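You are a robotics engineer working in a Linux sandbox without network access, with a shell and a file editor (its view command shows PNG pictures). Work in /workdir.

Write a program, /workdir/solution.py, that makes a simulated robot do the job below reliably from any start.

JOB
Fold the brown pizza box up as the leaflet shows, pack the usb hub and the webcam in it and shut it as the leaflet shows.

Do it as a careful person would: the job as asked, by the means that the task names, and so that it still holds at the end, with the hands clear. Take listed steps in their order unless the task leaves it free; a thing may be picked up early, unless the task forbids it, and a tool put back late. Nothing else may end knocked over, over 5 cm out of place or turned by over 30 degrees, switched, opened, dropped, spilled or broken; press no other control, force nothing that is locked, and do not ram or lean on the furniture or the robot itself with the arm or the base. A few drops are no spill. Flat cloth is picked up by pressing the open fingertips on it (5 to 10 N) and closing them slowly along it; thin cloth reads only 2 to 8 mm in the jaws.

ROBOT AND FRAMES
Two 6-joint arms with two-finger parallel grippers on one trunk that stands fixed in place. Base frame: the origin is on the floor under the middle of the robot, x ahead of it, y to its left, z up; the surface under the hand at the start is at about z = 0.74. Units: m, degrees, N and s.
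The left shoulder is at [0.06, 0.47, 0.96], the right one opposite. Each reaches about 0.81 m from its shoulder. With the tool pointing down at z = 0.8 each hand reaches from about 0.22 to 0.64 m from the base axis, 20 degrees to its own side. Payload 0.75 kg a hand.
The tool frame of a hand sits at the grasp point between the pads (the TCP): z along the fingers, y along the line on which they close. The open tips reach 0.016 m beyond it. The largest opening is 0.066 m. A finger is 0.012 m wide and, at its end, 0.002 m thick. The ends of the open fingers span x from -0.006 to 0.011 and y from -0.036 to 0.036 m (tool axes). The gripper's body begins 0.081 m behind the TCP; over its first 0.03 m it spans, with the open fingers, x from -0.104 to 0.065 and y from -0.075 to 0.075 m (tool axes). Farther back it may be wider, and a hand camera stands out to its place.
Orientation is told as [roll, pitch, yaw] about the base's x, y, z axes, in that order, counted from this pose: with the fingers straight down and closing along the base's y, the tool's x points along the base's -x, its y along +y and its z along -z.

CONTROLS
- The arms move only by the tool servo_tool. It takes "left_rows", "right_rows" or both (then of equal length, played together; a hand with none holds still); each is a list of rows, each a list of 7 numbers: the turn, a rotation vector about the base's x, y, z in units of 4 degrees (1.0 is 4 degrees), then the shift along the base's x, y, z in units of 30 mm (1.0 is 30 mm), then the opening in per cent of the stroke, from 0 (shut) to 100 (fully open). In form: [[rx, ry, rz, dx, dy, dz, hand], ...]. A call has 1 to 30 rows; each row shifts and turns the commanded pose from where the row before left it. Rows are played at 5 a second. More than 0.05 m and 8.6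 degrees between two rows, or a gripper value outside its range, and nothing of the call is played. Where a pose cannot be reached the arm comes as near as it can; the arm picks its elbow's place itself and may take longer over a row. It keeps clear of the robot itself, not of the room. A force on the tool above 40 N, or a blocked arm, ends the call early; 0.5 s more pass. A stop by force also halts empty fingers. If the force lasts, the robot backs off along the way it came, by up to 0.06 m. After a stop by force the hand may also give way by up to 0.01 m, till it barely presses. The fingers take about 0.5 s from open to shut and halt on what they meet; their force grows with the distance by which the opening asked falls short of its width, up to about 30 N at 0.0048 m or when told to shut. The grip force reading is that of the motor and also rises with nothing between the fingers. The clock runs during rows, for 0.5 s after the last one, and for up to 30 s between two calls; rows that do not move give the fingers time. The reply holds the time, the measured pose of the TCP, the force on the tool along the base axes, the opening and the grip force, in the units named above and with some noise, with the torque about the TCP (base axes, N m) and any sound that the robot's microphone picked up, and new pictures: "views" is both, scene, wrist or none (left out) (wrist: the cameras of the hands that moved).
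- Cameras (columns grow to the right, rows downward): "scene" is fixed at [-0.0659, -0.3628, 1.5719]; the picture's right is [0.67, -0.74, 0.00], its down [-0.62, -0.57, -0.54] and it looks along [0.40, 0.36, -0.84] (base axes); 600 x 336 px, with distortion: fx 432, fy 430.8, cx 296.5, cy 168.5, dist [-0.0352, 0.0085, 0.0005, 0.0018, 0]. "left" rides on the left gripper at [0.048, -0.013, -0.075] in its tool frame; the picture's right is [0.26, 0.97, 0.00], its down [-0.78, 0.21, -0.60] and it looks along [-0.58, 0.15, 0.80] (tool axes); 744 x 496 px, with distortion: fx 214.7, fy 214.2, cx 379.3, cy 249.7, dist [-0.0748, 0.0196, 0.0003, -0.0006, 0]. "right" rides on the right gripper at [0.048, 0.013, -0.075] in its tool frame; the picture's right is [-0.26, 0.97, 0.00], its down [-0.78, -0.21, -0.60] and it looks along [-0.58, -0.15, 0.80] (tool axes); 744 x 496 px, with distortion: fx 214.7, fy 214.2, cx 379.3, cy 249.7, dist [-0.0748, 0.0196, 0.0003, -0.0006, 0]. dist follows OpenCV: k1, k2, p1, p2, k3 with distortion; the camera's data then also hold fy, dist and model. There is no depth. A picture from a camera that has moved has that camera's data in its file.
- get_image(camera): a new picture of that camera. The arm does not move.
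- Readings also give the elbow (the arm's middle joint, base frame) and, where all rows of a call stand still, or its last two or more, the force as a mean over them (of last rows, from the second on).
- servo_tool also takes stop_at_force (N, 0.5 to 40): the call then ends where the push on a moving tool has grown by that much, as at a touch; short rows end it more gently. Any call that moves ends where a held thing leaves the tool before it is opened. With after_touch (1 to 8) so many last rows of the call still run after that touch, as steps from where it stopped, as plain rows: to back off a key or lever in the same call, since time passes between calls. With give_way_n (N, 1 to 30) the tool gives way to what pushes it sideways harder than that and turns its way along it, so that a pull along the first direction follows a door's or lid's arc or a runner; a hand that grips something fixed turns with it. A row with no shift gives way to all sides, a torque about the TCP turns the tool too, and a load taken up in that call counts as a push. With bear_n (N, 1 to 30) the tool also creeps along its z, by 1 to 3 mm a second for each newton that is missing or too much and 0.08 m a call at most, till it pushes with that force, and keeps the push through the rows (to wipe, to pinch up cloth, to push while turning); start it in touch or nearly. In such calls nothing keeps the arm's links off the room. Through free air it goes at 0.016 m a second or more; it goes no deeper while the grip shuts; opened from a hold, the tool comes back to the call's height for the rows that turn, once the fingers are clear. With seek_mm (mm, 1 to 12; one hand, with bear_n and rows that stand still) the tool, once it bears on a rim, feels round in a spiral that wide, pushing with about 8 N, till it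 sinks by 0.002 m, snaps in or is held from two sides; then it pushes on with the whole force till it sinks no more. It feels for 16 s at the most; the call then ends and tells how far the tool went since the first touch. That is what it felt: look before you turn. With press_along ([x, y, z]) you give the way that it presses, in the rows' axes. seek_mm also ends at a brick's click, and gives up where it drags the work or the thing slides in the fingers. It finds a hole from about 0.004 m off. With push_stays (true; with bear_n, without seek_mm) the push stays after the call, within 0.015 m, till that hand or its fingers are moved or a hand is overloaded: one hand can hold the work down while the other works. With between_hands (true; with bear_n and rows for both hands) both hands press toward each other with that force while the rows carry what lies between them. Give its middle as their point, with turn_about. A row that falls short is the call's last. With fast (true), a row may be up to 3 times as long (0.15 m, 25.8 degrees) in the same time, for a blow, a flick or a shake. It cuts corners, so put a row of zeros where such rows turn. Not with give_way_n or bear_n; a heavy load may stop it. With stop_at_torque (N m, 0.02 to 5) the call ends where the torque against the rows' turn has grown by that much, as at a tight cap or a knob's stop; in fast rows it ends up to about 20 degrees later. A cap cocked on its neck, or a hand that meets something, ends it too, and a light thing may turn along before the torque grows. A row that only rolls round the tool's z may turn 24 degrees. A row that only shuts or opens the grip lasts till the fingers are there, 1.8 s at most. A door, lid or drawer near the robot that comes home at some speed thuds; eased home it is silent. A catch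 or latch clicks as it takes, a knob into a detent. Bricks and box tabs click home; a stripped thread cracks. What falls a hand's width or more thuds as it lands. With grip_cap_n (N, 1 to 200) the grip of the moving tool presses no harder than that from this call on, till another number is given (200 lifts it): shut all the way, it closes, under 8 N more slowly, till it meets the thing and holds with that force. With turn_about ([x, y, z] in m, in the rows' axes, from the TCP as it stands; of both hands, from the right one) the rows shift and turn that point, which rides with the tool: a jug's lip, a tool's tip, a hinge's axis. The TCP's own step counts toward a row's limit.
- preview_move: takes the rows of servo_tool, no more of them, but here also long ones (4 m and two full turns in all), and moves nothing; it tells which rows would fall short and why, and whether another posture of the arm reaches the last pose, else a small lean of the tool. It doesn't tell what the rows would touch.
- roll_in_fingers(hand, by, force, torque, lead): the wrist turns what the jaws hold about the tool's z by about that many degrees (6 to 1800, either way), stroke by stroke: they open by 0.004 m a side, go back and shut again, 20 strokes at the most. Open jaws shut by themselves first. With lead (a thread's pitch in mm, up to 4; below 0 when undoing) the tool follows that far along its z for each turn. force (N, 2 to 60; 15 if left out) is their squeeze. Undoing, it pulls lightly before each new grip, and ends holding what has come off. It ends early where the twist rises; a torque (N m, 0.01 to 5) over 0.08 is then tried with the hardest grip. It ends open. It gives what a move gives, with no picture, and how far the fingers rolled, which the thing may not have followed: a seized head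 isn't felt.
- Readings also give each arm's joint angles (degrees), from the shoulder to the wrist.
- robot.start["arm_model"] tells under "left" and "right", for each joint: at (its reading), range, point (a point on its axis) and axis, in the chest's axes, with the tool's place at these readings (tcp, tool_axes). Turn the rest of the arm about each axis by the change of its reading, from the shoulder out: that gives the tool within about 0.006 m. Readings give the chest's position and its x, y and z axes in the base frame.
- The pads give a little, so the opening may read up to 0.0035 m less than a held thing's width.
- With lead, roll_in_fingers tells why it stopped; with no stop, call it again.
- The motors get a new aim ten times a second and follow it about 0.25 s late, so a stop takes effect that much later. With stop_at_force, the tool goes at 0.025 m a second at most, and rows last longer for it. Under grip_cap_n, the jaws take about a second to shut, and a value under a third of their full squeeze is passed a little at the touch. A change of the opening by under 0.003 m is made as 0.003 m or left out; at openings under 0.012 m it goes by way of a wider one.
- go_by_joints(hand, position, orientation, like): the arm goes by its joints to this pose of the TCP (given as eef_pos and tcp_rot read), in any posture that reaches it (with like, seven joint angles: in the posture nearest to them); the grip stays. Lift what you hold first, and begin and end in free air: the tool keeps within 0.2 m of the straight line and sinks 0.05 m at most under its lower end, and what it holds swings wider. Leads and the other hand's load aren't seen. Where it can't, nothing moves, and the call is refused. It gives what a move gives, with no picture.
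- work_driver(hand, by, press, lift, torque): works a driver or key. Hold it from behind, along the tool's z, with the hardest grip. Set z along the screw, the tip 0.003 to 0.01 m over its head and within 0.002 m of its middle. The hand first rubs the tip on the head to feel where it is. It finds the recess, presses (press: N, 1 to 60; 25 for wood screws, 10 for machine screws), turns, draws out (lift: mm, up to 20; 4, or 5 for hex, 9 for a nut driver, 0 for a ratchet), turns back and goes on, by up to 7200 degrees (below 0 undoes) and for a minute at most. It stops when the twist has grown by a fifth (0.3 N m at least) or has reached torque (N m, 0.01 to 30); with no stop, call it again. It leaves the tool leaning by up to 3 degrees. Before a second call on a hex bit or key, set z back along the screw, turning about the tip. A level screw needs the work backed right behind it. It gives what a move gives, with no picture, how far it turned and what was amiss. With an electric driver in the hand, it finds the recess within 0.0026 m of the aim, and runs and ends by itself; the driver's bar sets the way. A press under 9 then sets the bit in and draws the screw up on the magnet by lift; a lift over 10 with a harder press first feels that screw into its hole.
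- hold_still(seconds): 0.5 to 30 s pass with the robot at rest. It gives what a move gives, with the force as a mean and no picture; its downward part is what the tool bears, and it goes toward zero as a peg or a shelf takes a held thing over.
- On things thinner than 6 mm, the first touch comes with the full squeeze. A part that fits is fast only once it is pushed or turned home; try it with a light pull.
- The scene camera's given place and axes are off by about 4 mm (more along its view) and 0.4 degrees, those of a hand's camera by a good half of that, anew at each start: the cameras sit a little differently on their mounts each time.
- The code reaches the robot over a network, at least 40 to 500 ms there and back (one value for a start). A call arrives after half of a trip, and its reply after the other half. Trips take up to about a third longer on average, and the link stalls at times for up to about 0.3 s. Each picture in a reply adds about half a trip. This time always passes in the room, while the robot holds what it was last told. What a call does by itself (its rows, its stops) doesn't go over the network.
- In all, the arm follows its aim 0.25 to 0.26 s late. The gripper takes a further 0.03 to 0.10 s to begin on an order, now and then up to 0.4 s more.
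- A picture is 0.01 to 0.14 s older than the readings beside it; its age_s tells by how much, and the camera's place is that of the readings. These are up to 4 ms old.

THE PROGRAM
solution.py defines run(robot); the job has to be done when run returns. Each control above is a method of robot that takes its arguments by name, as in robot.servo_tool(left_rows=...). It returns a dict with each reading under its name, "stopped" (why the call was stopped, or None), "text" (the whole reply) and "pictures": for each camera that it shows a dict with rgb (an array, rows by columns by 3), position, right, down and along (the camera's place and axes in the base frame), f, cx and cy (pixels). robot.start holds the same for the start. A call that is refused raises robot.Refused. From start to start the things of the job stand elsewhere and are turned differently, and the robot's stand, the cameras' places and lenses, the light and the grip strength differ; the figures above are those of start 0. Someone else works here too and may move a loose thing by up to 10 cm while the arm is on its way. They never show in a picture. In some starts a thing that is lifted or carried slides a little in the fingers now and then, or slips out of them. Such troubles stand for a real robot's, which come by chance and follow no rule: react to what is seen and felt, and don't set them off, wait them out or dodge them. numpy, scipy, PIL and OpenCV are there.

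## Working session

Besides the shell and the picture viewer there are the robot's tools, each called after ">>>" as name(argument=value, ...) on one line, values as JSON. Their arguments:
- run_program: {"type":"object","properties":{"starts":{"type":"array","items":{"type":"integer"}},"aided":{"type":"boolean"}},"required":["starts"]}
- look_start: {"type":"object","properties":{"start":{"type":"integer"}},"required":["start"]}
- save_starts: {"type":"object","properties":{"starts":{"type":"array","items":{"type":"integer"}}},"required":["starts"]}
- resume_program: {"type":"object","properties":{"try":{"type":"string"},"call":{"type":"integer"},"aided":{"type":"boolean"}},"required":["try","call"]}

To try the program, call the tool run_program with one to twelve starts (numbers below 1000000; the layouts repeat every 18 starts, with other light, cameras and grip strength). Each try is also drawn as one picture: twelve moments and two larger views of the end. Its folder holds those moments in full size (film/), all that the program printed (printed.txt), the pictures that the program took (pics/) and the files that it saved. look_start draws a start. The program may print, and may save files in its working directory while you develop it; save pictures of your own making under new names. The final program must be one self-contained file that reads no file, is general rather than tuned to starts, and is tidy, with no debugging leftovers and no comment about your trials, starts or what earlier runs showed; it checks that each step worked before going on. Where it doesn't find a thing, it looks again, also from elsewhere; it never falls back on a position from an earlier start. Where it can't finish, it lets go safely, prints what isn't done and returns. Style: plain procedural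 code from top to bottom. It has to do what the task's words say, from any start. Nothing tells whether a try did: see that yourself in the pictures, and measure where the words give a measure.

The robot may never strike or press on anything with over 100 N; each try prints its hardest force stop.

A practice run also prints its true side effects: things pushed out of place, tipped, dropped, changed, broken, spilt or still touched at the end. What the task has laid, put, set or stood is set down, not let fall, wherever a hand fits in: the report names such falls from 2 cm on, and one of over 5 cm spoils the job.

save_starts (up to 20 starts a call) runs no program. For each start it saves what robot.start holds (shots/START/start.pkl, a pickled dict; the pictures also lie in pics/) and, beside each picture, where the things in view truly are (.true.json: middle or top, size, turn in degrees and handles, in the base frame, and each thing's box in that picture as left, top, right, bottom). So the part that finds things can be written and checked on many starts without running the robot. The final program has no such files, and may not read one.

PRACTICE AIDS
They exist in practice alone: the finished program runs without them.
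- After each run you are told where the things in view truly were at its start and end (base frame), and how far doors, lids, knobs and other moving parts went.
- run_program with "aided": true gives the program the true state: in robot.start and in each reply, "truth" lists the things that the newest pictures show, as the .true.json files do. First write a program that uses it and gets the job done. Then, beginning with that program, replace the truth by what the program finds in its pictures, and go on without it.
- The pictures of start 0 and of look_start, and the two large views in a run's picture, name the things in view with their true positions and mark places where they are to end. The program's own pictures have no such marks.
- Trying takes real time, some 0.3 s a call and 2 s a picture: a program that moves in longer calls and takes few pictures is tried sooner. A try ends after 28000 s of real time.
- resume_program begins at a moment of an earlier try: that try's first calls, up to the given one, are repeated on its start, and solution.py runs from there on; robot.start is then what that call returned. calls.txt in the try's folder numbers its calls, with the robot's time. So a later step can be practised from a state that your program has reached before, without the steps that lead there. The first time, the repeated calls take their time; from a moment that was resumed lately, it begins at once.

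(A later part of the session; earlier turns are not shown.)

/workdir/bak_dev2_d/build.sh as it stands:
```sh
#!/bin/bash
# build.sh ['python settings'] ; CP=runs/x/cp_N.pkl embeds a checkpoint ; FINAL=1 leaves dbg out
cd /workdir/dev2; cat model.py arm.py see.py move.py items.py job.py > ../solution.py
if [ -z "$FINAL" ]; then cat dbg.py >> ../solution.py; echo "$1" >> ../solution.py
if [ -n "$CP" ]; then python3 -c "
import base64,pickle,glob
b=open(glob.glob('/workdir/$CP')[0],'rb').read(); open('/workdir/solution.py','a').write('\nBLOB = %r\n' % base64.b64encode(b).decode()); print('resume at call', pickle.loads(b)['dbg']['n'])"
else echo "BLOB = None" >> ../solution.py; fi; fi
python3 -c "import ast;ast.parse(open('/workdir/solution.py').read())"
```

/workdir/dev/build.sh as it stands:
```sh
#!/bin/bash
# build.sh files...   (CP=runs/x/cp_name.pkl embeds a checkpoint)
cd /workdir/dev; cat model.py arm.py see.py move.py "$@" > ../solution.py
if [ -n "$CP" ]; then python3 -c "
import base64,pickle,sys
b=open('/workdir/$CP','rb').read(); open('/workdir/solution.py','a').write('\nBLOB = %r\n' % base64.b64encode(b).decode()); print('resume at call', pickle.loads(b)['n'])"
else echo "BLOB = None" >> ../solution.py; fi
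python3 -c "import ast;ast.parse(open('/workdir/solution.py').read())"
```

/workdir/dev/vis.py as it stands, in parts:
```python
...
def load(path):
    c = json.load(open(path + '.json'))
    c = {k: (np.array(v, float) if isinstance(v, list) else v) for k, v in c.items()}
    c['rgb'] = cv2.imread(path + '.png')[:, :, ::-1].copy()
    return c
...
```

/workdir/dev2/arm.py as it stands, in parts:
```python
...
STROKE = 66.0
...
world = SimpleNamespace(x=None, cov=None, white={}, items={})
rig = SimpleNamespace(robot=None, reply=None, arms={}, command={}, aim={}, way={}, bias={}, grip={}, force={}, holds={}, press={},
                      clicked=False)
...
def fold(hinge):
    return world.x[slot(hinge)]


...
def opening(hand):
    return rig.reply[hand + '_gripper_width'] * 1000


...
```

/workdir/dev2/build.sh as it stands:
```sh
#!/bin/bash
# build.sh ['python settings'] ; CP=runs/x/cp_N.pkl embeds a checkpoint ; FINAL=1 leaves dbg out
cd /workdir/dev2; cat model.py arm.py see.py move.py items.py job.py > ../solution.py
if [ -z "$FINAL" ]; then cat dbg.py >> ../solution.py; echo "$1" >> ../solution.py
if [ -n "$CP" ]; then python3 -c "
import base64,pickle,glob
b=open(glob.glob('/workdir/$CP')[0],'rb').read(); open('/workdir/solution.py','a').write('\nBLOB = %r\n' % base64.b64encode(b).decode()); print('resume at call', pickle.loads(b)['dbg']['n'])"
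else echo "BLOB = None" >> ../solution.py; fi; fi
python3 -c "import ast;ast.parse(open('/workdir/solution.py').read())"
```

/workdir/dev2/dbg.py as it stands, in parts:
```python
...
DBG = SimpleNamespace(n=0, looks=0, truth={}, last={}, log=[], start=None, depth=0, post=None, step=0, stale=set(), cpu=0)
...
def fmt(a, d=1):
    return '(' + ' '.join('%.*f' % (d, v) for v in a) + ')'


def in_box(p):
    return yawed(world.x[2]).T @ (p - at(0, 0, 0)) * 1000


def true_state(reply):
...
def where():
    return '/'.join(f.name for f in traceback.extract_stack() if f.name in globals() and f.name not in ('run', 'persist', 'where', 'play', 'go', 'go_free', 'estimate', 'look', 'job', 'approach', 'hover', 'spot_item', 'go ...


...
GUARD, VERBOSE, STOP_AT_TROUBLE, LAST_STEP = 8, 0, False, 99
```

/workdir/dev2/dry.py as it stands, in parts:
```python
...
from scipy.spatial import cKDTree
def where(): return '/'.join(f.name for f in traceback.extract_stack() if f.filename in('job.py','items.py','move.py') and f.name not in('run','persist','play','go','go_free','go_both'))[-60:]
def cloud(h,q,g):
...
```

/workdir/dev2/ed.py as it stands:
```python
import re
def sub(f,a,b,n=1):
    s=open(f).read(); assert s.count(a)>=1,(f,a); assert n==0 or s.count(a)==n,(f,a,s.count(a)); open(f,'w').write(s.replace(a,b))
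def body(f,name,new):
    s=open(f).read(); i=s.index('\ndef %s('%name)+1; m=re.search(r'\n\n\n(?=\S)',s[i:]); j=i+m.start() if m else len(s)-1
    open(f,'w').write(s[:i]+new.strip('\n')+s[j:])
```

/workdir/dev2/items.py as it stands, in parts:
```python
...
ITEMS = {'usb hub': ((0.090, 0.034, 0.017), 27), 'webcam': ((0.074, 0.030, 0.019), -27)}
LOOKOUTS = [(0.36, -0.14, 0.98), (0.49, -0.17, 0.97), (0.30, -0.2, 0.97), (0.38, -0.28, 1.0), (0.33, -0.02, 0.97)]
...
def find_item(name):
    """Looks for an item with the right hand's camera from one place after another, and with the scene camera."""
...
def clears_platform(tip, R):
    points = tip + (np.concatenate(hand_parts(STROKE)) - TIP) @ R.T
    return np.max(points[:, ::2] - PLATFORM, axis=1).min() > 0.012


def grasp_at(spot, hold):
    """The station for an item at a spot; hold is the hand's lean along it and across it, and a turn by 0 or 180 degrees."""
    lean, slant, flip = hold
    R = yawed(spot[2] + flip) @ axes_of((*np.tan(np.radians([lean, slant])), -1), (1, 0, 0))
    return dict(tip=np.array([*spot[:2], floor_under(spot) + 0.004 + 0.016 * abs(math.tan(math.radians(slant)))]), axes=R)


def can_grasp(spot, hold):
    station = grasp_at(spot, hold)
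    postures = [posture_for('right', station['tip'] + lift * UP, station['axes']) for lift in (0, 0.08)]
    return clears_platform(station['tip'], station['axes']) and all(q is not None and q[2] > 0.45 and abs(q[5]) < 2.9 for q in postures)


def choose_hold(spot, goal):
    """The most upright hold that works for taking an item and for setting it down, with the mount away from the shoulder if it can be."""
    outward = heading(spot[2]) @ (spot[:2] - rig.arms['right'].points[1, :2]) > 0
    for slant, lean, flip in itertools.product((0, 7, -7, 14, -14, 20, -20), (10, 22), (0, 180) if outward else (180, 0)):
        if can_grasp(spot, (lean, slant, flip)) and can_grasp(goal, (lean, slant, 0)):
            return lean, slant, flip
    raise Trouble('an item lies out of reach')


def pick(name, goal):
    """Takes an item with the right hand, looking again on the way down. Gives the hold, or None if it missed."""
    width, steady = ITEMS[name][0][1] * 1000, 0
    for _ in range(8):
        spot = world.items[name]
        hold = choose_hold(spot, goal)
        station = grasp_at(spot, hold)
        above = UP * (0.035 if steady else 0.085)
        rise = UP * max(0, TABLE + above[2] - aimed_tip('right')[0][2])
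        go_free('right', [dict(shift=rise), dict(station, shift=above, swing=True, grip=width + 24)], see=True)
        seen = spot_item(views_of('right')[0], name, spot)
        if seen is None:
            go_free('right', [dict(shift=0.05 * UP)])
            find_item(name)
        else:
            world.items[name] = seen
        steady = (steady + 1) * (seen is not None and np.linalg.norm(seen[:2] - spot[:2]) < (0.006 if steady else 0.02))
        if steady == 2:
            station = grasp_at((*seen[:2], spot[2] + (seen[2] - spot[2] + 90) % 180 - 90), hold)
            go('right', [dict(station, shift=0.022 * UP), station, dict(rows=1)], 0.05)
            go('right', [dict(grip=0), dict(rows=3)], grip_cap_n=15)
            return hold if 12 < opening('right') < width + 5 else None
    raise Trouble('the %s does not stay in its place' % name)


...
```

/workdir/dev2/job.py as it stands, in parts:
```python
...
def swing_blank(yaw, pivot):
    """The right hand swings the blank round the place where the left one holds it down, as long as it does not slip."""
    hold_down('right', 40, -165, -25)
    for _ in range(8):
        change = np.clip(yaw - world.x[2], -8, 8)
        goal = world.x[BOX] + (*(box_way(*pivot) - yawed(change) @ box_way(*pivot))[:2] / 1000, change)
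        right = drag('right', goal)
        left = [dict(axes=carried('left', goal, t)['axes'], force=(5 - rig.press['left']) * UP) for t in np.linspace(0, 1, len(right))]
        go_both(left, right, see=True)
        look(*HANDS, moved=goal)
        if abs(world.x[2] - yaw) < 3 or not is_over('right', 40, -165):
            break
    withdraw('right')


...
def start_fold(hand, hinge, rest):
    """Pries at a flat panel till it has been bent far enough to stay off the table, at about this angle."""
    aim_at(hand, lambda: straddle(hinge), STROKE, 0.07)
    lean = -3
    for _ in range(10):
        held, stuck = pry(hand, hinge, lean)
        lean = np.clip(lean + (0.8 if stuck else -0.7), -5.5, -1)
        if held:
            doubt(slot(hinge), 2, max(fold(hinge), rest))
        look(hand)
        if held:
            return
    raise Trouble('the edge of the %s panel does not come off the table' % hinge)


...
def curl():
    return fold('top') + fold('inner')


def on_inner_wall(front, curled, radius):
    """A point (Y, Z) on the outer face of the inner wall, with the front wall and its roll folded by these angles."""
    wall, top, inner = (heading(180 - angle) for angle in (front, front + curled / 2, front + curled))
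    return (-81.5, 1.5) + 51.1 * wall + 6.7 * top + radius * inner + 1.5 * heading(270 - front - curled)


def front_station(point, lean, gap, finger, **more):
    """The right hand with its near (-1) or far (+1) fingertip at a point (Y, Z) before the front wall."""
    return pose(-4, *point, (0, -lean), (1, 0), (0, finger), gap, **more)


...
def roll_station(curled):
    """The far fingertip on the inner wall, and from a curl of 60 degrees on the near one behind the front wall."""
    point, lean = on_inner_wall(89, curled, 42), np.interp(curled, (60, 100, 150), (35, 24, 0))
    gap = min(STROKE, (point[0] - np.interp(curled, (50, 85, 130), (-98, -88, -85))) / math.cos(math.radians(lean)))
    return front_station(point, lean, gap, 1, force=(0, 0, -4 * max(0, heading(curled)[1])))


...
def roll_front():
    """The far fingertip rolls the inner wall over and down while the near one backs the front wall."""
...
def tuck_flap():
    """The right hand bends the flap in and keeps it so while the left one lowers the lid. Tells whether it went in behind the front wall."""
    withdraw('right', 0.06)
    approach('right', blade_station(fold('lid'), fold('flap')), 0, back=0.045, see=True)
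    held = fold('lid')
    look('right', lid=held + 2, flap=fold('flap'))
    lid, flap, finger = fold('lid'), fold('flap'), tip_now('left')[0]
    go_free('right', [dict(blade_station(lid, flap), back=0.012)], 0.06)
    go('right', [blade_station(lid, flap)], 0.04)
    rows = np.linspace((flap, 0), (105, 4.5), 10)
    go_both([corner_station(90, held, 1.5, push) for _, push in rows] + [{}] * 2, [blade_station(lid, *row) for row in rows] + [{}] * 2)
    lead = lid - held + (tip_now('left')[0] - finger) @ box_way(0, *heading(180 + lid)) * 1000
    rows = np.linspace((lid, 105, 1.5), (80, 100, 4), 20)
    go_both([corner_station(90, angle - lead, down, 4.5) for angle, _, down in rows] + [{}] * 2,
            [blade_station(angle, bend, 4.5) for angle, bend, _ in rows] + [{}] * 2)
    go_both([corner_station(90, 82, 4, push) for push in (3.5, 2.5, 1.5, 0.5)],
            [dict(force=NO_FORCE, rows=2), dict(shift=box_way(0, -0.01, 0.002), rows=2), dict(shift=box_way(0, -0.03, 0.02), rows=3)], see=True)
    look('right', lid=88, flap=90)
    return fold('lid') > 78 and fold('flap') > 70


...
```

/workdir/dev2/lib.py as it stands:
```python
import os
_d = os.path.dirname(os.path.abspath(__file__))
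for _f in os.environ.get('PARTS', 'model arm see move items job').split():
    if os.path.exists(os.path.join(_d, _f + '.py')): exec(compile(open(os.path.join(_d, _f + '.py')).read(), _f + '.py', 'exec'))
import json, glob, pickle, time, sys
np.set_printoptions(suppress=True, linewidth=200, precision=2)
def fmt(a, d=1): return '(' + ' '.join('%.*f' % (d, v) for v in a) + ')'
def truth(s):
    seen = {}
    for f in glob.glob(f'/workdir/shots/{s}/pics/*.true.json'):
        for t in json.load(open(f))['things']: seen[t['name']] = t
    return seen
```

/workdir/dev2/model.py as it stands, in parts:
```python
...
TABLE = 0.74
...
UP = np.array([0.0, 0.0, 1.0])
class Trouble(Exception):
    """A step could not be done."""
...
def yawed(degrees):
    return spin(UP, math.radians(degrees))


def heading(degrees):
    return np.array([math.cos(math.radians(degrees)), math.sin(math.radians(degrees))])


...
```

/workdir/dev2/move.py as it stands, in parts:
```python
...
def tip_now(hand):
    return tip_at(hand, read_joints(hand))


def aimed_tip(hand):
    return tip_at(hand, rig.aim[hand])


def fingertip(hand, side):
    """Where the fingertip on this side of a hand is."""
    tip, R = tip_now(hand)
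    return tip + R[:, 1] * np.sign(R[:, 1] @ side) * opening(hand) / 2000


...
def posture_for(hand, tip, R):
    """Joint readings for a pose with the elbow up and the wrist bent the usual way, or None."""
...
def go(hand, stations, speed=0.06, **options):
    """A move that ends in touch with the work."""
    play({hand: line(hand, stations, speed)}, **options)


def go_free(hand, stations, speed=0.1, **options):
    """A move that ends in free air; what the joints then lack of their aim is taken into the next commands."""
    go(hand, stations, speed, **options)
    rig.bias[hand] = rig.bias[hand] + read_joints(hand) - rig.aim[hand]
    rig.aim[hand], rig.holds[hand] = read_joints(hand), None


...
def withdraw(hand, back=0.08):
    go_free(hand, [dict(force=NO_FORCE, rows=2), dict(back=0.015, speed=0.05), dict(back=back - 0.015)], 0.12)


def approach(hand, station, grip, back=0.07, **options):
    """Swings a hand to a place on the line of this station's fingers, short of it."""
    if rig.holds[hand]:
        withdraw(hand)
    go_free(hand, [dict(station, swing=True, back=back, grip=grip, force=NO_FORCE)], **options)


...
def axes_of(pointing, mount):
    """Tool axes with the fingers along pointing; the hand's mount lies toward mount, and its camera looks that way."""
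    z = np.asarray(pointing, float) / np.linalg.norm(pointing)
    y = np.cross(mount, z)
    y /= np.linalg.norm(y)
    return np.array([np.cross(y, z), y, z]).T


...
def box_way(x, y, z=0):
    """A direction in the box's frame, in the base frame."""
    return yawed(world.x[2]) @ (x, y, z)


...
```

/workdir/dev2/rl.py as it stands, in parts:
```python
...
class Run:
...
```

>>> resume_program(try="078_start77", call=105, aided=true)

```text
start 77: the program ran to its end; ended at 398 s after 39 calls; force stops 0; side effects: kit is still touched; picture: runs/079_start77/film.png
truly, at the start (base frame, m): brown pizza box middle [0.435, 0.238, 0.741], turned -20.0 degrees; usb hub middle [0.498, -0.037, 0.748], turned -140.0 degrees; brown pizza box inside top [0.436, 0.24, 0.743], turned -20.0 degrees; webcam middle [0.294, -0.046, 0.749], turned -152.0 degrees; brown pizza box left side middle [0.334, 0.274, 0.741], turned to -0.0 degrees (shut 90.0, open 0.0); brown pizza box left back ear middle [0.371, 0.375, 0.741], turned to 0.0 degrees (shut 90.0, open 0.0); brown pizza box back wall middle [0.472, 0.339, 0.741], turned to -0.0 degrees (shut 90.0, open 0.0); brown pizza box left front ear middle [0.298, 0.173, 0.741], turned to -0.0 degrees (shut 90.0, open 0.0); brown pizza box front wall middle [0.399, 0.137, 0.741], turned to -0.0 degrees (shut 90.0, open 0.0); brown pizza box wall top middle [0.389, 0.11, 0.741], turned to -0.0 degrees (shut 90.0, open 0.0); brown pizza box inner wall middle [0.38, 0.083, 0.741], turned to -0.0 degrees (shut 90.0, open 0.0); brown pizza box right side middle [0.536, 0.202, 0.741], turned to -0.0 degrees (shut 90.0, open 0.0); wireless card middle [0.325, -0.27, 0.77], turned -90.0 degrees; memory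 module middle [0.388, -0.248, 0.769], turned -90.0 degrees; brown pizza box left lid wing middle [0.416, 0.471, 0.741], turned to 0.0 degrees (shut 90.0, open 0.0); brown pizza box right back ear middle [0.572, 0.302, 0.741], turned to 0.0 degrees (shut 90.0, open 0.0)
truly, at the end (base frame, m): brown pizza box middle [0.361, 0.092, 0.741], turned -3.0 degrees; usb hub middle [0.409, -0.175, 0.748], turned -179.0 degrees; brown pizza box inside top [0.361, 0.094, 0.743], turned -3.0 degrees; webcam middle [0.517, -0.128, 0.749], turned -177.0 degrees; brown pizza box back wall middle [0.366, 0.199, 0.741], turned to 0.1 degrees (shut 90.0, open 0.0); brown pizza box wall top middle [0.357, 0.014, 0.793], turned to 80.2 degrees (shut 90.0, open 0.0); brown pizza box inner wall middle [0.357, 0.017, 0.769], turned to 98.9 degrees (shut 90.0, open 0.0); brown pizza box front wall middle [0.357, 0.01, 0.767], turned to 89.5 degrees (shut 90.0, open 0.0); brown pizza box left back ear middle [0.278, 0.202, 0.767], turned to -12.9 degrees (shut 90.0, open 0.0); brown pizza box right front ear middle [0.409, 0.011, 0.767], turned to 89.6 degrees (shut 90.0, open 0.0); brown pizza box left front ear middle [0.304, 0.016, 0.768], turned to 89.6 degrees (shut 90.0, open 0.0); brown pizza box left side middle [0.279, 0.096, 0.767], turned to 88.7 degrees (shut 90.0, open 0.0); brown pizza box right back ear middle [0.456, 0.193, 0.767], turned to -18.3 degrees (shut 90.0, open 0.0); brown pizza box right side middle [0.442, 0.088, 0.767], turned to 89.8 degrees (shut 90.0, open 0.0); brown pizza box lid middle [0.371, 0.301, 0.742], turned to -0.1 degrees (shut 90.0, open 0.0); brown pizza box left lid wing middle [0.275, 0.309, 0.742], turned to 0.1 degrees (shut 90.0, open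 0.0)
truly, parts that move: brown pizza box left side turns from 90 (shut) to 0 (open) degrees: -0 at the start, -0 to 146.7 on the way, 88.7 at the end; brown pizza box left back ear turns from 90 (shut) to 0 (open) degrees: 0 at the start, -27.9 to 0.3 on the way, -12.9 at the end; brown pizza box back wall turns from 90 (shut) to 0 (open) degrees: -0 at the start, -0 to 0.2 on the way, 0.1 at the end; brown pizza box left front ear turns from 90 (shut) to 0 (open) degrees: -0 at the start, -27.9 to 163.4 on the way, 89.6 at the end; brown pizza box front wall turns from 90 (shut) to 0 (open) degrees: -0 at the start, -0.3 to 89.9 on the way, 89.5 at the end; brown pizza box wall top turns from 90 (shut) to 0 (open) degrees: -0 at the start, -0.2 to 97.6 on the way, 80.2 at the end; brown pizza box inner wall turns from 90 (shut) to 0 (open) degrees: -0 at the start, -0 to 107.4 on the way, 98.9 at the end; brown pizza box right side turns from 90 (shut) to 0 (open) degrees: -0 at the start, -0 to 149.1 on the way, 89.8 at the end
#120 oll_front ft 89.8 tp 85.4 ir 19.7 s+ 89.0 s- 89.1 f+ 89.6 f- 94.9 r (-3 -68 35) w57.7 (-5 -6 4) box (363 97 -2) 
#121 oll_front ft 88.2 tp 97.2 ir 35.8 s+ 90.1 s- 90.1 f+ 90.0 f- 90.0 r (-6 -66 23) w43.4 (-5 -7 5) box (363 97 -2) 
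#122 oll_front ft 88.8 tp 97.3 ir 61.9 s+ 90.1 s- 90.1 f+ 89.5 f- 89.5 r (-7 -72 16) w26.3 (6 13 0) box (363 97 -2) 
#123 seat_tabs ft 89.9 tp 72.8 ir 107.4 s+ 89.8 s- 88.5 f+ 89.6 r (-7 -77 17) w8.1 (3 8 4) box (363 97 -2) 
#124 seat_tabs ft 89.7 tp 78.5 ir 101.9 s+ 89.8 s- 88.7 f+ 89.6 r (-1 -80 16) w9.2 (-4 6 2) box (362 93 -3) 
#125 seat_tabs ft 89.6 tp 80.2 ir 100.2 s+ 89.8 s- 88.7 f+ 89.6 r (-1 -81 11) w9.8 (3 19 9) box (361 93 -3) CLICK
cpu 3 of 6
```

```bash
cd /workdir; sed -n 118,124p runs/078_start77/calls.txt | cut -c1-400; cat > solution.py <<'EOF'
def run(robot):
    t={}
    for c in ('scene','left','right'):
        r=robot.get_image(camera=c); tr=r.get('truth') or []
        for thing in (tr['things'] if isinstance(tr,dict) else tr):
            if 'now' in thing: t[thing['name'][16:]]=round(thing['now'],1)
    print({k:v for k,v in t.items() if 'lid' not in k and 'back' not in k})
EOF
```

```text
118 369.2 s servo_tool
119 370.7 s servo_tool
120 376.7 s servo_tool
121 378.7 s servo_tool
122 380.6 s servo_tool
123 382.7 s servo_tool
124 384.5 s servo_tool
```

>>> resume_program(try="078_start77", call=120, aided=true)

```text
start 77: the program ran to its end; ended at 378 s after 3 calls; force stops 0; side effects: kit is still touched; kit inner is still touched; picture: runs/080_start77/film.png
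truly, at the start (base frame, m): brown pizza box middle [0.435, 0.238, 0.741], turned -20.0 degrees; usb hub middle [0.498, -0.037, 0.748], turned -140.0 degrees; brown pizza box inside top [0.436, 0.24, 0.743], turned -20.0 degrees; webcam middle [0.294, -0.046, 0.749], turned -152.0 degrees; brown pizza box left side middle [0.334, 0.274, 0.741], turned to -0.0 degrees (shut 90.0, open 0.0); brown pizza box left back ear middle [0.371, 0.375, 0.741], turned to 0.0 degrees (shut 90.0, open 0.0); brown pizza box back wall middle [0.472, 0.339, 0.741], turned to -0.0 degrees (shut 90.0, open 0.0); brown pizza box left front ear middle [0.298, 0.173, 0.741], turned to -0.0 degrees (shut 90.0, open 0.0); brown pizza box front wall middle [0.399, 0.137, 0.741], turned to -0.0 degrees (shut 90.0, open 0.0); brown pizza box wall top middle [0.389, 0.11, 0.741], turned to -0.0 degrees (shut 90.0, open 0.0); brown pizza box inner wall middle [0.38, 0.083, 0.741], turned to -0.0 degrees (shut 90.0, open 0.0); brown pizza box right side middle [0.536, 0.202, 0.741], turned to -0.0 degrees (shut 90.0, open 0.0); wireless card middle [0.325, -0.27, 0.77], turned -90.0 degrees; memory module middle [0.388, -0.248, 0.769], turned -90.0 degrees; brown pizza box left lid wing middle [0.416, 0.471, 0.741], turned to 0.0 degrees (shut 90.0, open 0.0); brown pizza box right back ear middle [0.572, 0.302, 0.741], turned to 0.0 degrees (shut 90.0, open 0.0)
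truly, at the end (base frame, m): brown pizza box middle [0.363, 0.096, 0.741], turned -2.0 degrees; usb hub middle [0.409, -0.175, 0.748], turned -179.0 degrees; brown pizza box inside top [0.363, 0.098, 0.743], turned -2.0 degrees; webcam middle [0.517, -0.128, 0.749], turned -177.0 degrees; brown pizza box inner wall middle [0.361, 0.033, 0.79], turned to 82.7 degrees (shut 90.0, open 0.0); brown pizza box wall top middle [0.36, 0.007, 0.795], turned to 34.8 degrees (shut 90.0, open 0.0); brown pizza box front wall middle [0.36, 0.01, 0.767], turned to 79.8 degrees (shut 90.0, open 0.0); brown pizza box back wall middle [0.367, 0.204, 0.741], turned to 0.2 degrees (shut 90.0, open 0.0); brown pizza box left front ear middle [0.306, 0.021, 0.768], turned to 91.8 degrees (shut 90.0, open 0.0); brown pizza box right front ear middle [0.413, 0.016, 0.768], turned to 88.7 degrees (shut 90.0, open 0.0); brown pizza box left back ear middle [0.278, 0.206, 0.767], turned to -13.0 degrees (shut 90.0, open 0.0); brown pizza box left side middle [0.28, 0.1, 0.767], turned to 87.1 degrees (shut 90.0, open 0.0); brown pizza box right back ear middle [0.458, 0.198, 0.767], turned to -18.3 degrees (shut 90.0, open 0.0); brown pizza box right side middle [0.445, 0.093, 0.767], turned to 88.1 degrees (shut 90.0, open 0.0); brown pizza box lid middle [0.371, 0.306, 0.742], turned to -0.2 degrees (shut 90.0, open 0.0); brown pizza box left lid wing middle [0.274, 0.312, 0.742], turned to 0.1 degrees (shut 90.0, open 0.0)
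truly, parts that move: brown pizza box left side turns from 90 (shut) to 0 (open) degrees: -0 at the start, -0 to 87.1 on the way, 87.1 at the end; brown pizza box left back ear turns from 90 (shut) to 0 (open) degrees: 0 at the start, -13 to 0 on the way, -13 at the end; brown pizza box back wall turns from 90 (shut) to 0 (open) degrees: -0 at the start, -0 to 0.2 on the way, 0.2 at the end; brown pizza box left front ear turns from 90 (shut) to 0 (open) degrees: -0 at the start, -0 to 92.7 on the way, 91.8 at the end; brown pizza box front wall turns from 90 (shut) to 0 (open) degrees: -0 at the start, -0.3 to 88.5 on the way, 79.8 at the end; brown pizza box wall top turns from 90 (shut) to 0 (open) degrees: -0 at the start, -0.1 to 34.8 on the way, 34.8 at the end; brown pizza box inner wall turns from 90 (shut) to 0 (open) degrees: -0 at the start, -0 to 82.7 on the way, 82.7 at the end; brown pizza box right side turns from 90 (shut) to 0 (open) degrees: -0 at the start, -0 to 88.5 on the way, 88.1 at the end
{'inner wall': 82.7, 'wall top': 34.8, 'front wall': 79.8, 'left front ear': 91.8, 'right front ear': 88.7, 'left side': 87.1, 'right side': 88.1}
```

```bash
ls /workdir/runs/080*/pics | tail -5
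```

```text
160_scene.png
161_left.json
161_left.png
162_right.json
162_right.png
```

```bash
cd /workdir/dev2; cp -r /workdir/dev2 /workdir/bak_dev2_e; cat > /tmp/e1.py <<'EOF'
import sys; sys.path.insert(0,'/workdir/dev2')
from ed import *
body('job.py','on_inner_wall','''def on_inner_wall(front, curled, radius):
    """A point (Y, Z) on the outer face of the inner wall, with the front wall and its roll folded by these angles."""
    wall, top, inner = (heading(180 - angle) for angle in (front, front + min(0.8 * curled, 90), front + curled))
    return (-81.5, 1.5) + 51.1 * wall + 6.7 * top + radius * inner + 1.5 * heading(270 - front - curled)
''')
body('job.py','roll_station','''def roll_station(curled):
    """The far fingertip on the inner wall, and from a curl of 60 degrees on the near one behind the front wall.

    The fingertip starts near the creases and draws outward, so that the top's crease bends before the inner wall's."""
    point, lean = on_inner_wall(89, curled, np.interp(curled, (40, 130), (22, 42))), np.interp(curled, (60, 100, 150), (35, 24, 0))
    gap = np.clip((point[0] - np.interp(curled, (50, 85, 130), (-98, -88, -85))) / math.cos(math.radians(lean)), 0, STROKE)
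    return front_station(point, lean, gap, 1, force=(0, *(np.maximum(heading(curled), 0) * (3, -3))))
''')
body('job.py','roll_front','''def roll_front():
    """The far fingertip rolls the inner wall over and down while the near one backs the front wall."""
    front, curled = fold('front'), curl()
    if curled > 55:
        path = [front_station(on_inner_wall(f, 72, 42), 35, STROKE, 1) for f in np.linspace(min(front, 60) - 8, 89, 7)]
        path += [roll_station(c) for c in (80, 90, 100)]
    else:
        path = [front_station(on_inner_wall(front, curled, 24) - (28, 0), 35, 0, 1)]
        path += [front_station(on_inner_wall(f, curled, 22), 35, 0, 1) for f in np.linspace(front, 89, 7)]
        path += [roll_station(c) for c in np.arange(100, curled + 5, -10)[::-1]]
    approach('right', path[0], path[0]['grip'], back=0.04)
    go('right', path, 0.05)
    go('right', [roll_station(c) for c in range(110, 131, 10)], 0.05)
    go('right', [roll_station(c) for c in range(140, 161, 10)], 0.05)
''')
EOF
python3 /tmp/e1.py; cat > /tmp/x2.py <<'EOF'
GUARD=0; STOP_AT_TROUBLE=True; LAST_STEP=4
_play=play
def play(paths, see=False, **o):
    w=where()
    if 'roll_front' in w and len(paths['right'])>12 and rig.reply['right_eef_pos'][1]>-0.16 and SPLIT:
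        p=paths['right']; n=len(p); cuts=[0,n-14,n-10,n-7,n-4,n]
        for a,b in zip(cuts,cuts[1:]): play({'right':p[a:b]}) if b-a<=12 else (_play({'right':p[a:b]}), show(w))
        return
    _play(paths, see, **o)
    if ('roll_front' in w or 'seat_tabs' in w) and 'right' in paths and tip_now('right')[0][2]<0.83: show(w)
def show(w):
        t={}
        for c in ('scene','left','right'):
            r=rig.robot.robot.get_image(camera=c); t.update(true_state(r))
        B=yawed(world.x[2]).T
        print('#%d'%DBG.n, w[-9:], ' '.join('%s %.0f'%(h[:1]+h[-1],t[h]) for h in ('front','top','inner','side+','side-','fear+','fear-') if h in t), 'far',fmt(in_box(fingertip('right',box_way(0,1))),0), 'lag', fmt((in_box(tip_now('right')[0])-in_box(aimed_tip('right')[0]))[1:],0), 'w%.1f'%opening('right'), 'box', fmt(np.array(t.get('box',[0]*5))[[0,1,3,4]]*(1000,1000,1,1),0), 'CLICK'*rig.clicked)
_seat=seat_tabs
def seat_tabs():
    _seat(); raise SystemExit
SPLIT=True
EOF
CP='runs/078_start77/cp_4.pkl' ./build.sh "$(cat /tmp/x2.py)"
```

```text
resume at call 105
```

>>> resume_program(try="078_start77", call=105, aided=true)

```text
start 77: the program ran to its end; ended at 408 s after 54 calls; force stops 0; side effects: kit is still touched; picture: runs/081_start77/film.png
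truly, at the start (base frame, m): brown pizza box middle [0.435, 0.238, 0.741], turned -20.0 degrees; usb hub middle [0.498, -0.037, 0.748], turned -140.0 degrees; brown pizza box inside top [0.436, 0.24, 0.743], turned -20.0 degrees; webcam middle [0.294, -0.046, 0.749], turned -152.0 degrees; brown pizza box left side middle [0.334, 0.274, 0.741], turned to -0.0 degrees (shut 90.0, open 0.0); brown pizza box left back ear middle [0.371, 0.375, 0.741], turned to 0.0 degrees (shut 90.0, open 0.0); brown pizza box back wall middle [0.472, 0.339, 0.741], turned to -0.0 degrees (shut 90.0, open 0.0); brown pizza box left front ear middle [0.298, 0.173, 0.741], turned to -0.0 degrees (shut 90.0, open 0.0); brown pizza box front wall middle [0.399, 0.137, 0.741], turned to -0.0 degrees (shut 90.0, open 0.0); brown pizza box wall top middle [0.389, 0.11, 0.741], turned to -0.0 degrees (shut 90.0, open 0.0); brown pizza box inner wall middle [0.38, 0.083, 0.741], turned to -0.0 degrees (shut 90.0, open 0.0); brown pizza box right side middle [0.536, 0.202, 0.741], turned to -0.0 degrees (shut 90.0, open 0.0); wireless card middle [0.325, -0.27, 0.77], turned -90.0 degrees; memory module middle [0.388, -0.248, 0.769], turned -90.0 degrees; brown pizza box left lid wing middle [0.416, 0.471, 0.741], turned to 0.0 degrees (shut 90.0, open 0.0); brown pizza box right back ear middle [0.572, 0.302, 0.741], turned to 0.0 degrees (shut 90.0, open 0.0)
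truly, at the end (base frame, m): brown pizza box middle [0.362, 0.091, 0.741], turned -2.0 degrees; usb hub middle [0.409, -0.175, 0.748], turned -179.0 degrees; brown pizza box inside top [0.362, 0.093, 0.743], turned -2.0 degrees; webcam middle [0.517, -0.128, 0.749], turned -177.0 degrees; brown pizza box back wall middle [0.366, 0.198, 0.742], turned to 0.3 degrees (shut 90.0, open 0.0); brown pizza box wall top middle [0.359, 0.012, 0.793], turned to 80.8 degrees (shut 90.0, open 0.0); brown pizza box inner wall middle [0.359, 0.016, 0.768], turned to 98.3 degrees (shut 90.0, open 0.0); brown pizza box front wall middle [0.359, 0.009, 0.767], turned to 89.5 degrees (shut 90.0, open 0.0); brown pizza box left back ear middle [0.277, 0.2, 0.767], turned to -12.9 degrees (shut 90.0, open 0.0); brown pizza box right front ear middle [0.412, 0.011, 0.768], turned to 89.6 degrees (shut 90.0, open 0.0); brown pizza box left front ear middle [0.306, 0.015, 0.768], turned to 89.6 degrees (shut 90.0, open 0.0); brown pizza box left side middle [0.28, 0.094, 0.767], turned to 88.8 degrees (shut 90.0, open 0.0); brown pizza box right back ear middle [0.456, 0.193, 0.767], turned to -18.3 degrees (shut 90.0, open 0.0); brown pizza box right side middle [0.444, 0.088, 0.767], turned to 89.1 degrees (shut 90.0, open 0.0); brown pizza box lid middle [0.369, 0.3, 0.742], turned to -0.3 degrees (shut 90.0, open 0.0); brown pizza box left lid wing middle [0.273, 0.307, 0.742], turned to 0.1 degrees (shut 90.0, open 0.0)
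truly, parts that move: brown pizza box left side turns from 90 (shut) to 0 (open) degrees: -0 at the start, -0 to 90.4 on the way, 88.8 at the end; brown pizza box left back ear turns from 90 (shut) to 0 (open) degrees: 0 at the start, -13 to 0 on the way, -12.9 at the end; brown pizza box back wall turns from 90 (shut) to 0 (open) degrees: -0 at the start, -0 to 0.3 on the way, 0.3 at the end; brown pizza box left front ear turns from 90 (shut) to 0 (open) degrees: -0 at the start, -0 to 97.1 on the way, 89.6 at the end; brown pizza box front wall turns from 90 (shut) to 0 (open) degrees: -0 at the start, -0.2 to 90.7 on the way, 89.5 at the end; brown pizza box wall top turns from 90 (shut) to 0 (open) degrees: -0 at the start, -0.1 to 98.1 on the way, 80.8 at the end; brown pizza box inner wall turns from 90 (shut) to 0 (open) degrees: -0 at the start, -0 to 103.6 on the way, 98.3 at the end; brown pizza box right side turns from 90 (shut) to 0 (open) degrees: -0 at the start, -0 to 90.4 on the way, 89.1 at the end
#120 oll_front ft 71 tp 3 ir 8 s+ 88 s- 83 f+ 88 f- 90 far (-5 -104 71) lag (-2 -8) w0.0 box (363 96 -2 0) 
#121 oll_front ft 87 tp 3 ir 8 s+ 88 s- 83 f+ 89 f- 90 far (-4 -83 74) lag (-2 -7) w0.0 box (363 97 -2 0) 
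#122 oll_front ft 91 tp 14 ir 17 s+ 88 s- 83 f+ 91 f- 91 far (-4 -69 78) lag (1 -1) w33.9 box (363 97 -2 0) 
#123 oll_front ft 91 tp 40 ir 18 s+ 88 s- 83 f+ 97 f- 94 far (-4 -57 70) lag (-2 -2) w48.7 box (363 97 -2 0) 
#124 oll_front ft 90 tp 88 ir 25 s+ 89 s- 89 f+ 94 f- 94 far (-2 -44 47) lag (-4 -3) w51.8 box (363 97 -2 0) 
#125 oll_front ft 90 tp 98 ir 40 s+ 90 s- 90 f+ 92 f- 92 far (-6 -44 22) lag (-3 -5) w44.0 box (363 97 -2 0) 
#126 oll_front ft 90 tp 98 ir 60 s+ 90 s- 90 f+ 90 f- 90 far (-7 -56 14) lag (3 0) w26.3 box (363 97 -2 0) 
#127 seat_tabs ft 90 tp 77 ir 104 s+ 89 s- 89 f+ 90 far (-6 -72 14) lag (2 3) w8.1 box (363 97 -2 0) 
#128 seat_tabs ft 90 tp 81 ir 100 s+ 89 s- 89 f+ 90 f- 90 far (-3 -78 9) lag (-4 -2) w9.8 box (362 91 -2 0) CLICK
#129 eave_wall ft 90 tp 81 ir 98 s+ 89 s- 89 f+ 90 f- 90 far (-1 -66 78) lag (-4 -12) w33.3 box (362 91 -2 0) CLICK
cpu 5 of 8
```

```bash
cd /workdir/dev2; cat > /tmp/m1.py <<'EOF'
import sys; sys.path.insert(0,'/workdir/dev2')
from rl import *
R=Run('078_start75'); e=[e for e in R.log if e['kind']=='item'][-1]; world.x=e['x'].copy(); rig.reply=e['reply']
world.x[:3]=(0.355,0.6,0)
goal=np.array([0.38,-0.17,0])
for y in (0.1,0.05,0,-0.05,-0.1,-0.2):
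    o='%5.2f '%y
    for x in (0.2,0.215,0.23,0.245,0.3,0.45,0.5,0.55,0.6):
        for yaw in (0,30,60,90,120,150):
            try: choose_hold(np.array([x,y,yaw]),goal); o+='.'
            except Trouble: o+='X'
        o+=' '
    print(o)
import glob,pickle
for d in sorted(glob.glob('/workdir/runs/07[3458]_start*')):
    try: L=pickle.load(open(d+'/log.pkl','rb'))['log']
    except Exception: continue
    last={}; o=''
    for e in L:
        if 'truth' in e:
            for n in ITEMS:
                if n in e['truth']:
                    p=np.array(e['truth'][n])
                    if n not in last: o+=' %s%s'%(n[0],fmt(p[[0,1,3]]*(1000,1000,1),0))
                    elif np.linalg.norm(p[:2]-last[n][:2])>0.012 and 'pick' in e['where']+'' : o+=' MOVED %s%s@%s'%(n[0],fmt(p[[0,1,3]]*(1000,1000,1),0),e['where'][:4])
                    last[n]=p
    print(d[-11:],o)
EOF
python3 /tmp/m1.py
```

```text
 0.10 .XXXXX .XXXXX ..XXX. ...... ...... XXX.XX XXXXXX XXXXXX XXXXXX 
 0.05 .XXXXX .XXXXX ..XXX. ...... ...... ...... XXX..X XXXXXX XXXXXX 
 0.00 .XXXXX .XXXXX ..XXX. ...... ...... ...... ...... XX..XX XXXXXX 
-0.05 .XXXXX .XXXXX ..XXX. ...... ...... ...... ...... ...... XX..XX 
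-0.10 .XXXXX .XXXXX ...XX. ...... ...... ...... ...... ...... ...... 
-0.20 .XXXXX .XXXXX ...XX. ...... ...... ...... ...... ...... ...... 
073_start30  u(350 -286 -26) w(286 -180 -42)
073_start34  u(323 -109 130) w(442 -80 -71)
073_start37  u(425 -124 -62) w(338 -114 -91) MOVED u(465 -143 162)@pack MOVED u(420 -146 162)@pack
073_start46  u(457 -242 -176) w(341 -176 90) MOVED u(411 -216 -175)@pack
073_start51  u(570 -162 179) w(474 -75 -55)
073_start53  u(470 -63 -67) w(289 -140 91)
074_start36  u(315 -263 147) w(358 -188 -3)
074_start39  u(444 -160 149) w(245 -113 78)
074_start41  u(498 -37 -140) w(294 -46 -152) MOVED w(540 -113 -178)@pack
074_start42  u(447 -237 4) w(288 -167 -172)
074_start43  u(270 -124 -162) w(385 -93 -155)
074_start53  u(470 -63 -67) w(289 -140 91)
075_start54  u(315 -263 147) w(358 -188 -3)
075_start56  u(488 -127 148) w(314 -104 -5)
075_start58  u(552 -225 70) w(439 -227 26)
075_start62  u(496 -224 -167) w(332 -210 -74)
075_start63  u(604 -237 -11) w(383 -260 84)
075_start65  u(366 -260 -6) w(541 -183 93)
075_start67  u(546 -163 32) w(409 -135 -159)
075_start68  u(568 -232 -82) w(344 -219 72)
078_start72  u(315 -263 147) w(358 -188 -3)
078_start73  u(425 -124 -62) w(338 -114 -91)
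078_start75  u(444 -160 149) w(245 -113 78) MOVED w(212 -45 80)@make
078_start77  u(498 -37 -140) w(294 -46 -152)
078_start78  u(447 -237 4) w(288 -167 -172)
078_start79  u(270 -124 -162) w(385 -93 -155)
078_start82  u(457 -242 -176) w(341 -176 90)
078_start86  u(568 -232 -82) w(344 -219 72) MOVED w(403 -212 71)@pack MOVED w(428 -210 72)@pack
```

```bash
cd /workdir/dev2; cat > /tmp/e2.py <<'EOF'
import sys; sys.path.insert(0,'/workdir/dev2')
from ed import *
body('items.py','can_grasp','''def can_reach(station):
    postures = [posture_for('right', station['tip'] + lift * UP, station['axes']) for lift in (0, 0.08)]
    return clears_platform(station['tip'], station['axes']) and all(q is not None and q[2] > 0.45 and abs(q[5]) < 2.9 for q in postures)
''')
body('items.py','choose_hold','''def choose_hold(spot, goal):
    """The most upright hold that works for taking an item and for setting it down, with the mount away from the shoulder if it can be."""
    outward = heading(spot[2]) @ (spot[:2] - rig.arms['right'].points[1, :2]) > 0
    for slant, lean, flip in itertools.product((0, 7, -7, 14, -14, 20, -20), (10, 22), (0, 180) if outward else (180, 0)):
        if can_reach(grasp_at(spot, (lean, slant, flip))) and can_reach(grasp_at(goal, (lean, slant, 0))):
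            return lean, slant, flip
    return None


def draw_nearer(name):
    """Presses on an item that lies where it cannot be gripped, and draws it toward the right hand's usual place."""
    spot, height = world.items[name], ITEMS[name][0][2]
    way = np.r_[LOOKOUTS[0][:2] - spot[:2], 0]
    way /= np.linalg.norm(way)
    end = spot[:2] + 0.018 * heading(spot[2]) * np.sign(heading(spot[2]) @ way[:2])
    stations = [dict(tip=np.r_[end, TABLE + height], axes=axes_of(-UP - lean * way, side * way)) for lean in (0.6, 0.8) for side in (1, -1)]
    station = next(filter(can_reach, stations), None)
    if station is None:
        raise Trouble('the %s lies out of reach' % name)
    approach('right', dict(station, shift=0.06 * UP), 0, back=0)
    go_free('right', [dict(station, shift=0.012 * UP)], 0.08)
    go('right', [station, dict(force=-9 * UP, rows=3), dict(shift=0.045 * way, force=4 * way - 9 * UP), dict(rows=2)], 0.04)
    withdraw('right')
    find_item(name)
''')
sub('items.py','''        hold = choose_hold(spot, goal)
''','''        hold = choose_hold(spot, goal)
        if hold is None:
            draw_nearer(name)
            steady = 0
            continue
''')
sub('items.py','''    for _ in range(8):
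        spot = world.items[name]''','''    for _ in range(10):
        spot = world.items[name]''')
# judging the tuck, and looking for the shut state too
sub('job.py',"    return fold('lid') > 78 and fold('flap') > 70\n","    return fold('lid') > 78\n")
EOF
python3 /tmp/e2.py; sed -n 1,400p see.py | grep -n "def " ; sed -n '/^def estimate/,$p' see.py; cat > /tmp/m2.py <<'EOF'
import sys; sys.path.insert(0,'/workdir/dev2')
from rl import *
R=Run('078_start75'); e=[e for e in R.log if e['kind']=='item'][-1]; world.x=e['x'].copy(); rig.reply=e['reply']
for y in (0.1,0.05,0,-0.05,-0.1,-0.2,-0.28):
    o='%5.2f '%y
    for x in (0.185,0.2,0.215,0.23,0.245,0.45,0.5,0.55,0.6,0.65):
        way=np.r_[np.array(LOOKOUTS[0][:2])-(x,y),0]; way/=np.linalg.norm(way)
        o+=''.join('.' if can_reach(dict(tip=np.r_[x,y,TABLE+0.019], axes=axes_of(-UP - lean * way, side * way))) else 'X' for lean in (0.6,0.8) for side in (1,-1))+' '
    print(o)
EOF
python3 /tmp/m2.py
```

```text
6:def project(cam, points):
19:def rays_of(cam, uv):
26:def sample(image, uv):
32:def pixel_grid(cam, step):
37:def on_plane(cam, uv, height):
43:def table_colour(cam):
52:def true_camera(view):
68:def robot_mask(view):
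86:def cardness(tint, light):
91:def prepare(name, cam):
105:def views_of(*cameras):
118:def seat_camera(view):
128:    def pixels(e, points):
158:def visible_edges(cam, frames):
191:def edge_strength(view, uv, normal, kind, reach):
198:    def near(a, shift):
209:def match_edges(cam, frames, reach):
229:def edge_slopes(cam, frames, edges):
244:def fit(views, reaches, guess=None, without=()):
265:def coloured_rays(cam, step=8):
272:def scan(views, expected):
278:    def score(angles):
299:def table_map(view, image, height=TABLE, step=0.004):
305:def find_box(views, yaws):
324:def agreement(views):
331:def estimate(views, moved=None, searched=False, **expected):
354:def look(*cameras, moved=None, **expected):
def estimate(views, moved=None, searched=False, **expected):
    """Updates the estimate from pictures, given where the box and some folds are expected."""
    loosen(BOX, (0.002, 0.002, 1))
    loosen(FOLDS, np.where(np.abs(world.x[FOLDS]) > 2, 1.0, 0.1))
    if moved is not None:
        doubt(BOX, (0.008, 0.008, 4), moved)
    for view in views:
        if view['name'] in HANDS:
            doubt(np.arange(18, 24) + ERRORS[view['name']].start, HAND_SPREAD[18:], 0)
    world.x[[slot(hinge) for hinge in expected]] = list(expected.values())
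    prior, guess = world.x.copy(), None
    if searched:
        guess = prior.copy()
        guess[BOX] = find_box(views, prior[2] + np.arange(-45, 46, 3))[1]
    if expected:
        fit(views, (16, 10, 6, 4), guess, without=expected)
        scan(views, expected)
        prior[[slot(hinge) for hinge in expected]] = [fold(hinge) for hinge in expected]
        guess, world.x = world.x, prior
    world.cov = fit(views, (10, 6, 4, 3, 3) if expected else (16, 10, 6, 4, 3, 3), guess)
    return agreement(views)


def look(*cameras, moved=None, **expected):
    """Measures the box, and searches for it where it is not at its place. Gives the views."""
    views, before = views_of(*cameras), (world.x.copy(), world.cov.copy())
    share, count = estimate(views, moved, **expected)
    if share > LOST or count < 25:
        return views
    views = views_of(*{*cameras, 'scene'})
    world.x, world.cov = before[0].copy(), before[1].copy()
    stayed = estimate(views, moved, **expected)[0], world.x, world.cov
    world.x, world.cov = before
    doubt(BOX, (0.1, 0.1, 30), moved)
    if estimate(views, searched=True, **expected)[0] < stayed[0] + 0.1:
        world.x, world.cov = stayed[1:]
    return views
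 0.10 XXXX XXXX XXXX XXXX .... .... XX.. XXXX XXXX XXXX 
 0.05 XXXX XXXX XXXX XXXX .... .... X.X. XXX. XXXX XXXX 
 0.00 XXXX XXXX XXXX XX.. .... ..X. X.X. X... XX.. XXXX 
-0.05 XXXX XXXX XX.. .... .... X.XX .... .... .... XXXX 
-0.10 XXXX XXXX .... .... .... .... .... .... .... .X.. 
-0.20 XXXX XXXX .... .... .X.X .... .... .... .... .... 
-0.28 XXXX XXXX XXXX XX.X .X.X .... .... .... .... .... 
```

```bash
cd /workdir/dev2; cat > /tmp/m2.py <<'EOF'
import sys; sys.path.insert(0,'/workdir/dev2')
from rl import *
R=Run('078_start75'); e=[e for e in R.log if e['kind']=='item'][-1]; world.x=e['x'].copy(); rig.reply=e['reply']
for y in (0.1,0.05,0,-0.05,-0.1,-0.2,-0.28):
    o='%5.2f '%y
    for x in (0.185,0.2,0.215,0.23,0.245,0.45,0.5,0.55,0.6,0.65):
        way=np.array([1.,0,0]) if x<0.3 else np.r_[rig.arms['right'].points[1,:2]-(x,y),0]; way/=np.linalg.norm(way)
        for lean in (0.6,0.8,1.0):
          for side in (1,-1):
            s=dict(tip=np.r_[x,y,TABLE+0.019], axes=axes_of(-UP - lean * way, side * way))
            o+='.' if can_reach(s) else 'X' if clears_platform(s['tip'],s['axes']) else 'p'
        o+=' '
    print(o)
EOF
python3 /tmp/m2.py
```

```text
 0.10 pppppp XXXXXX XXXXXX XXXXXX XXXXXX X.X.X. XXX.X. XXXXXX XXXXXX XXXXXX 
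 0.05 pppppp ....XX ..XXXX ..XXXX XXXXXX X.X.XX X.X.X. XXX.X. XXXXXX XXXXXX 
 0.00 pppppp ...... ...... ...... ...... X.XXXX X.X.XX X.X.X. XXX.X. XXXXXX 
-0.05 pppppp ...... ...... ...... ...... X.XXXX X.XXXX X.X.XX X.X.X. XXX.X. 
-0.10 pppppp ...... ...... ...... ...... X.XXXX X.XXXX X.XXXX X.X.XX X.X.X. 
-0.20 pppppp ...... ...... ...... ...... XXXXXX XXXXXX X.XXXX X.XXXX X.X.XX 
-0.28 pppppp .....X ...... ...... ...... XXXXXX XXXXXX XXXXXX X.XXXX X.X.XX 
```

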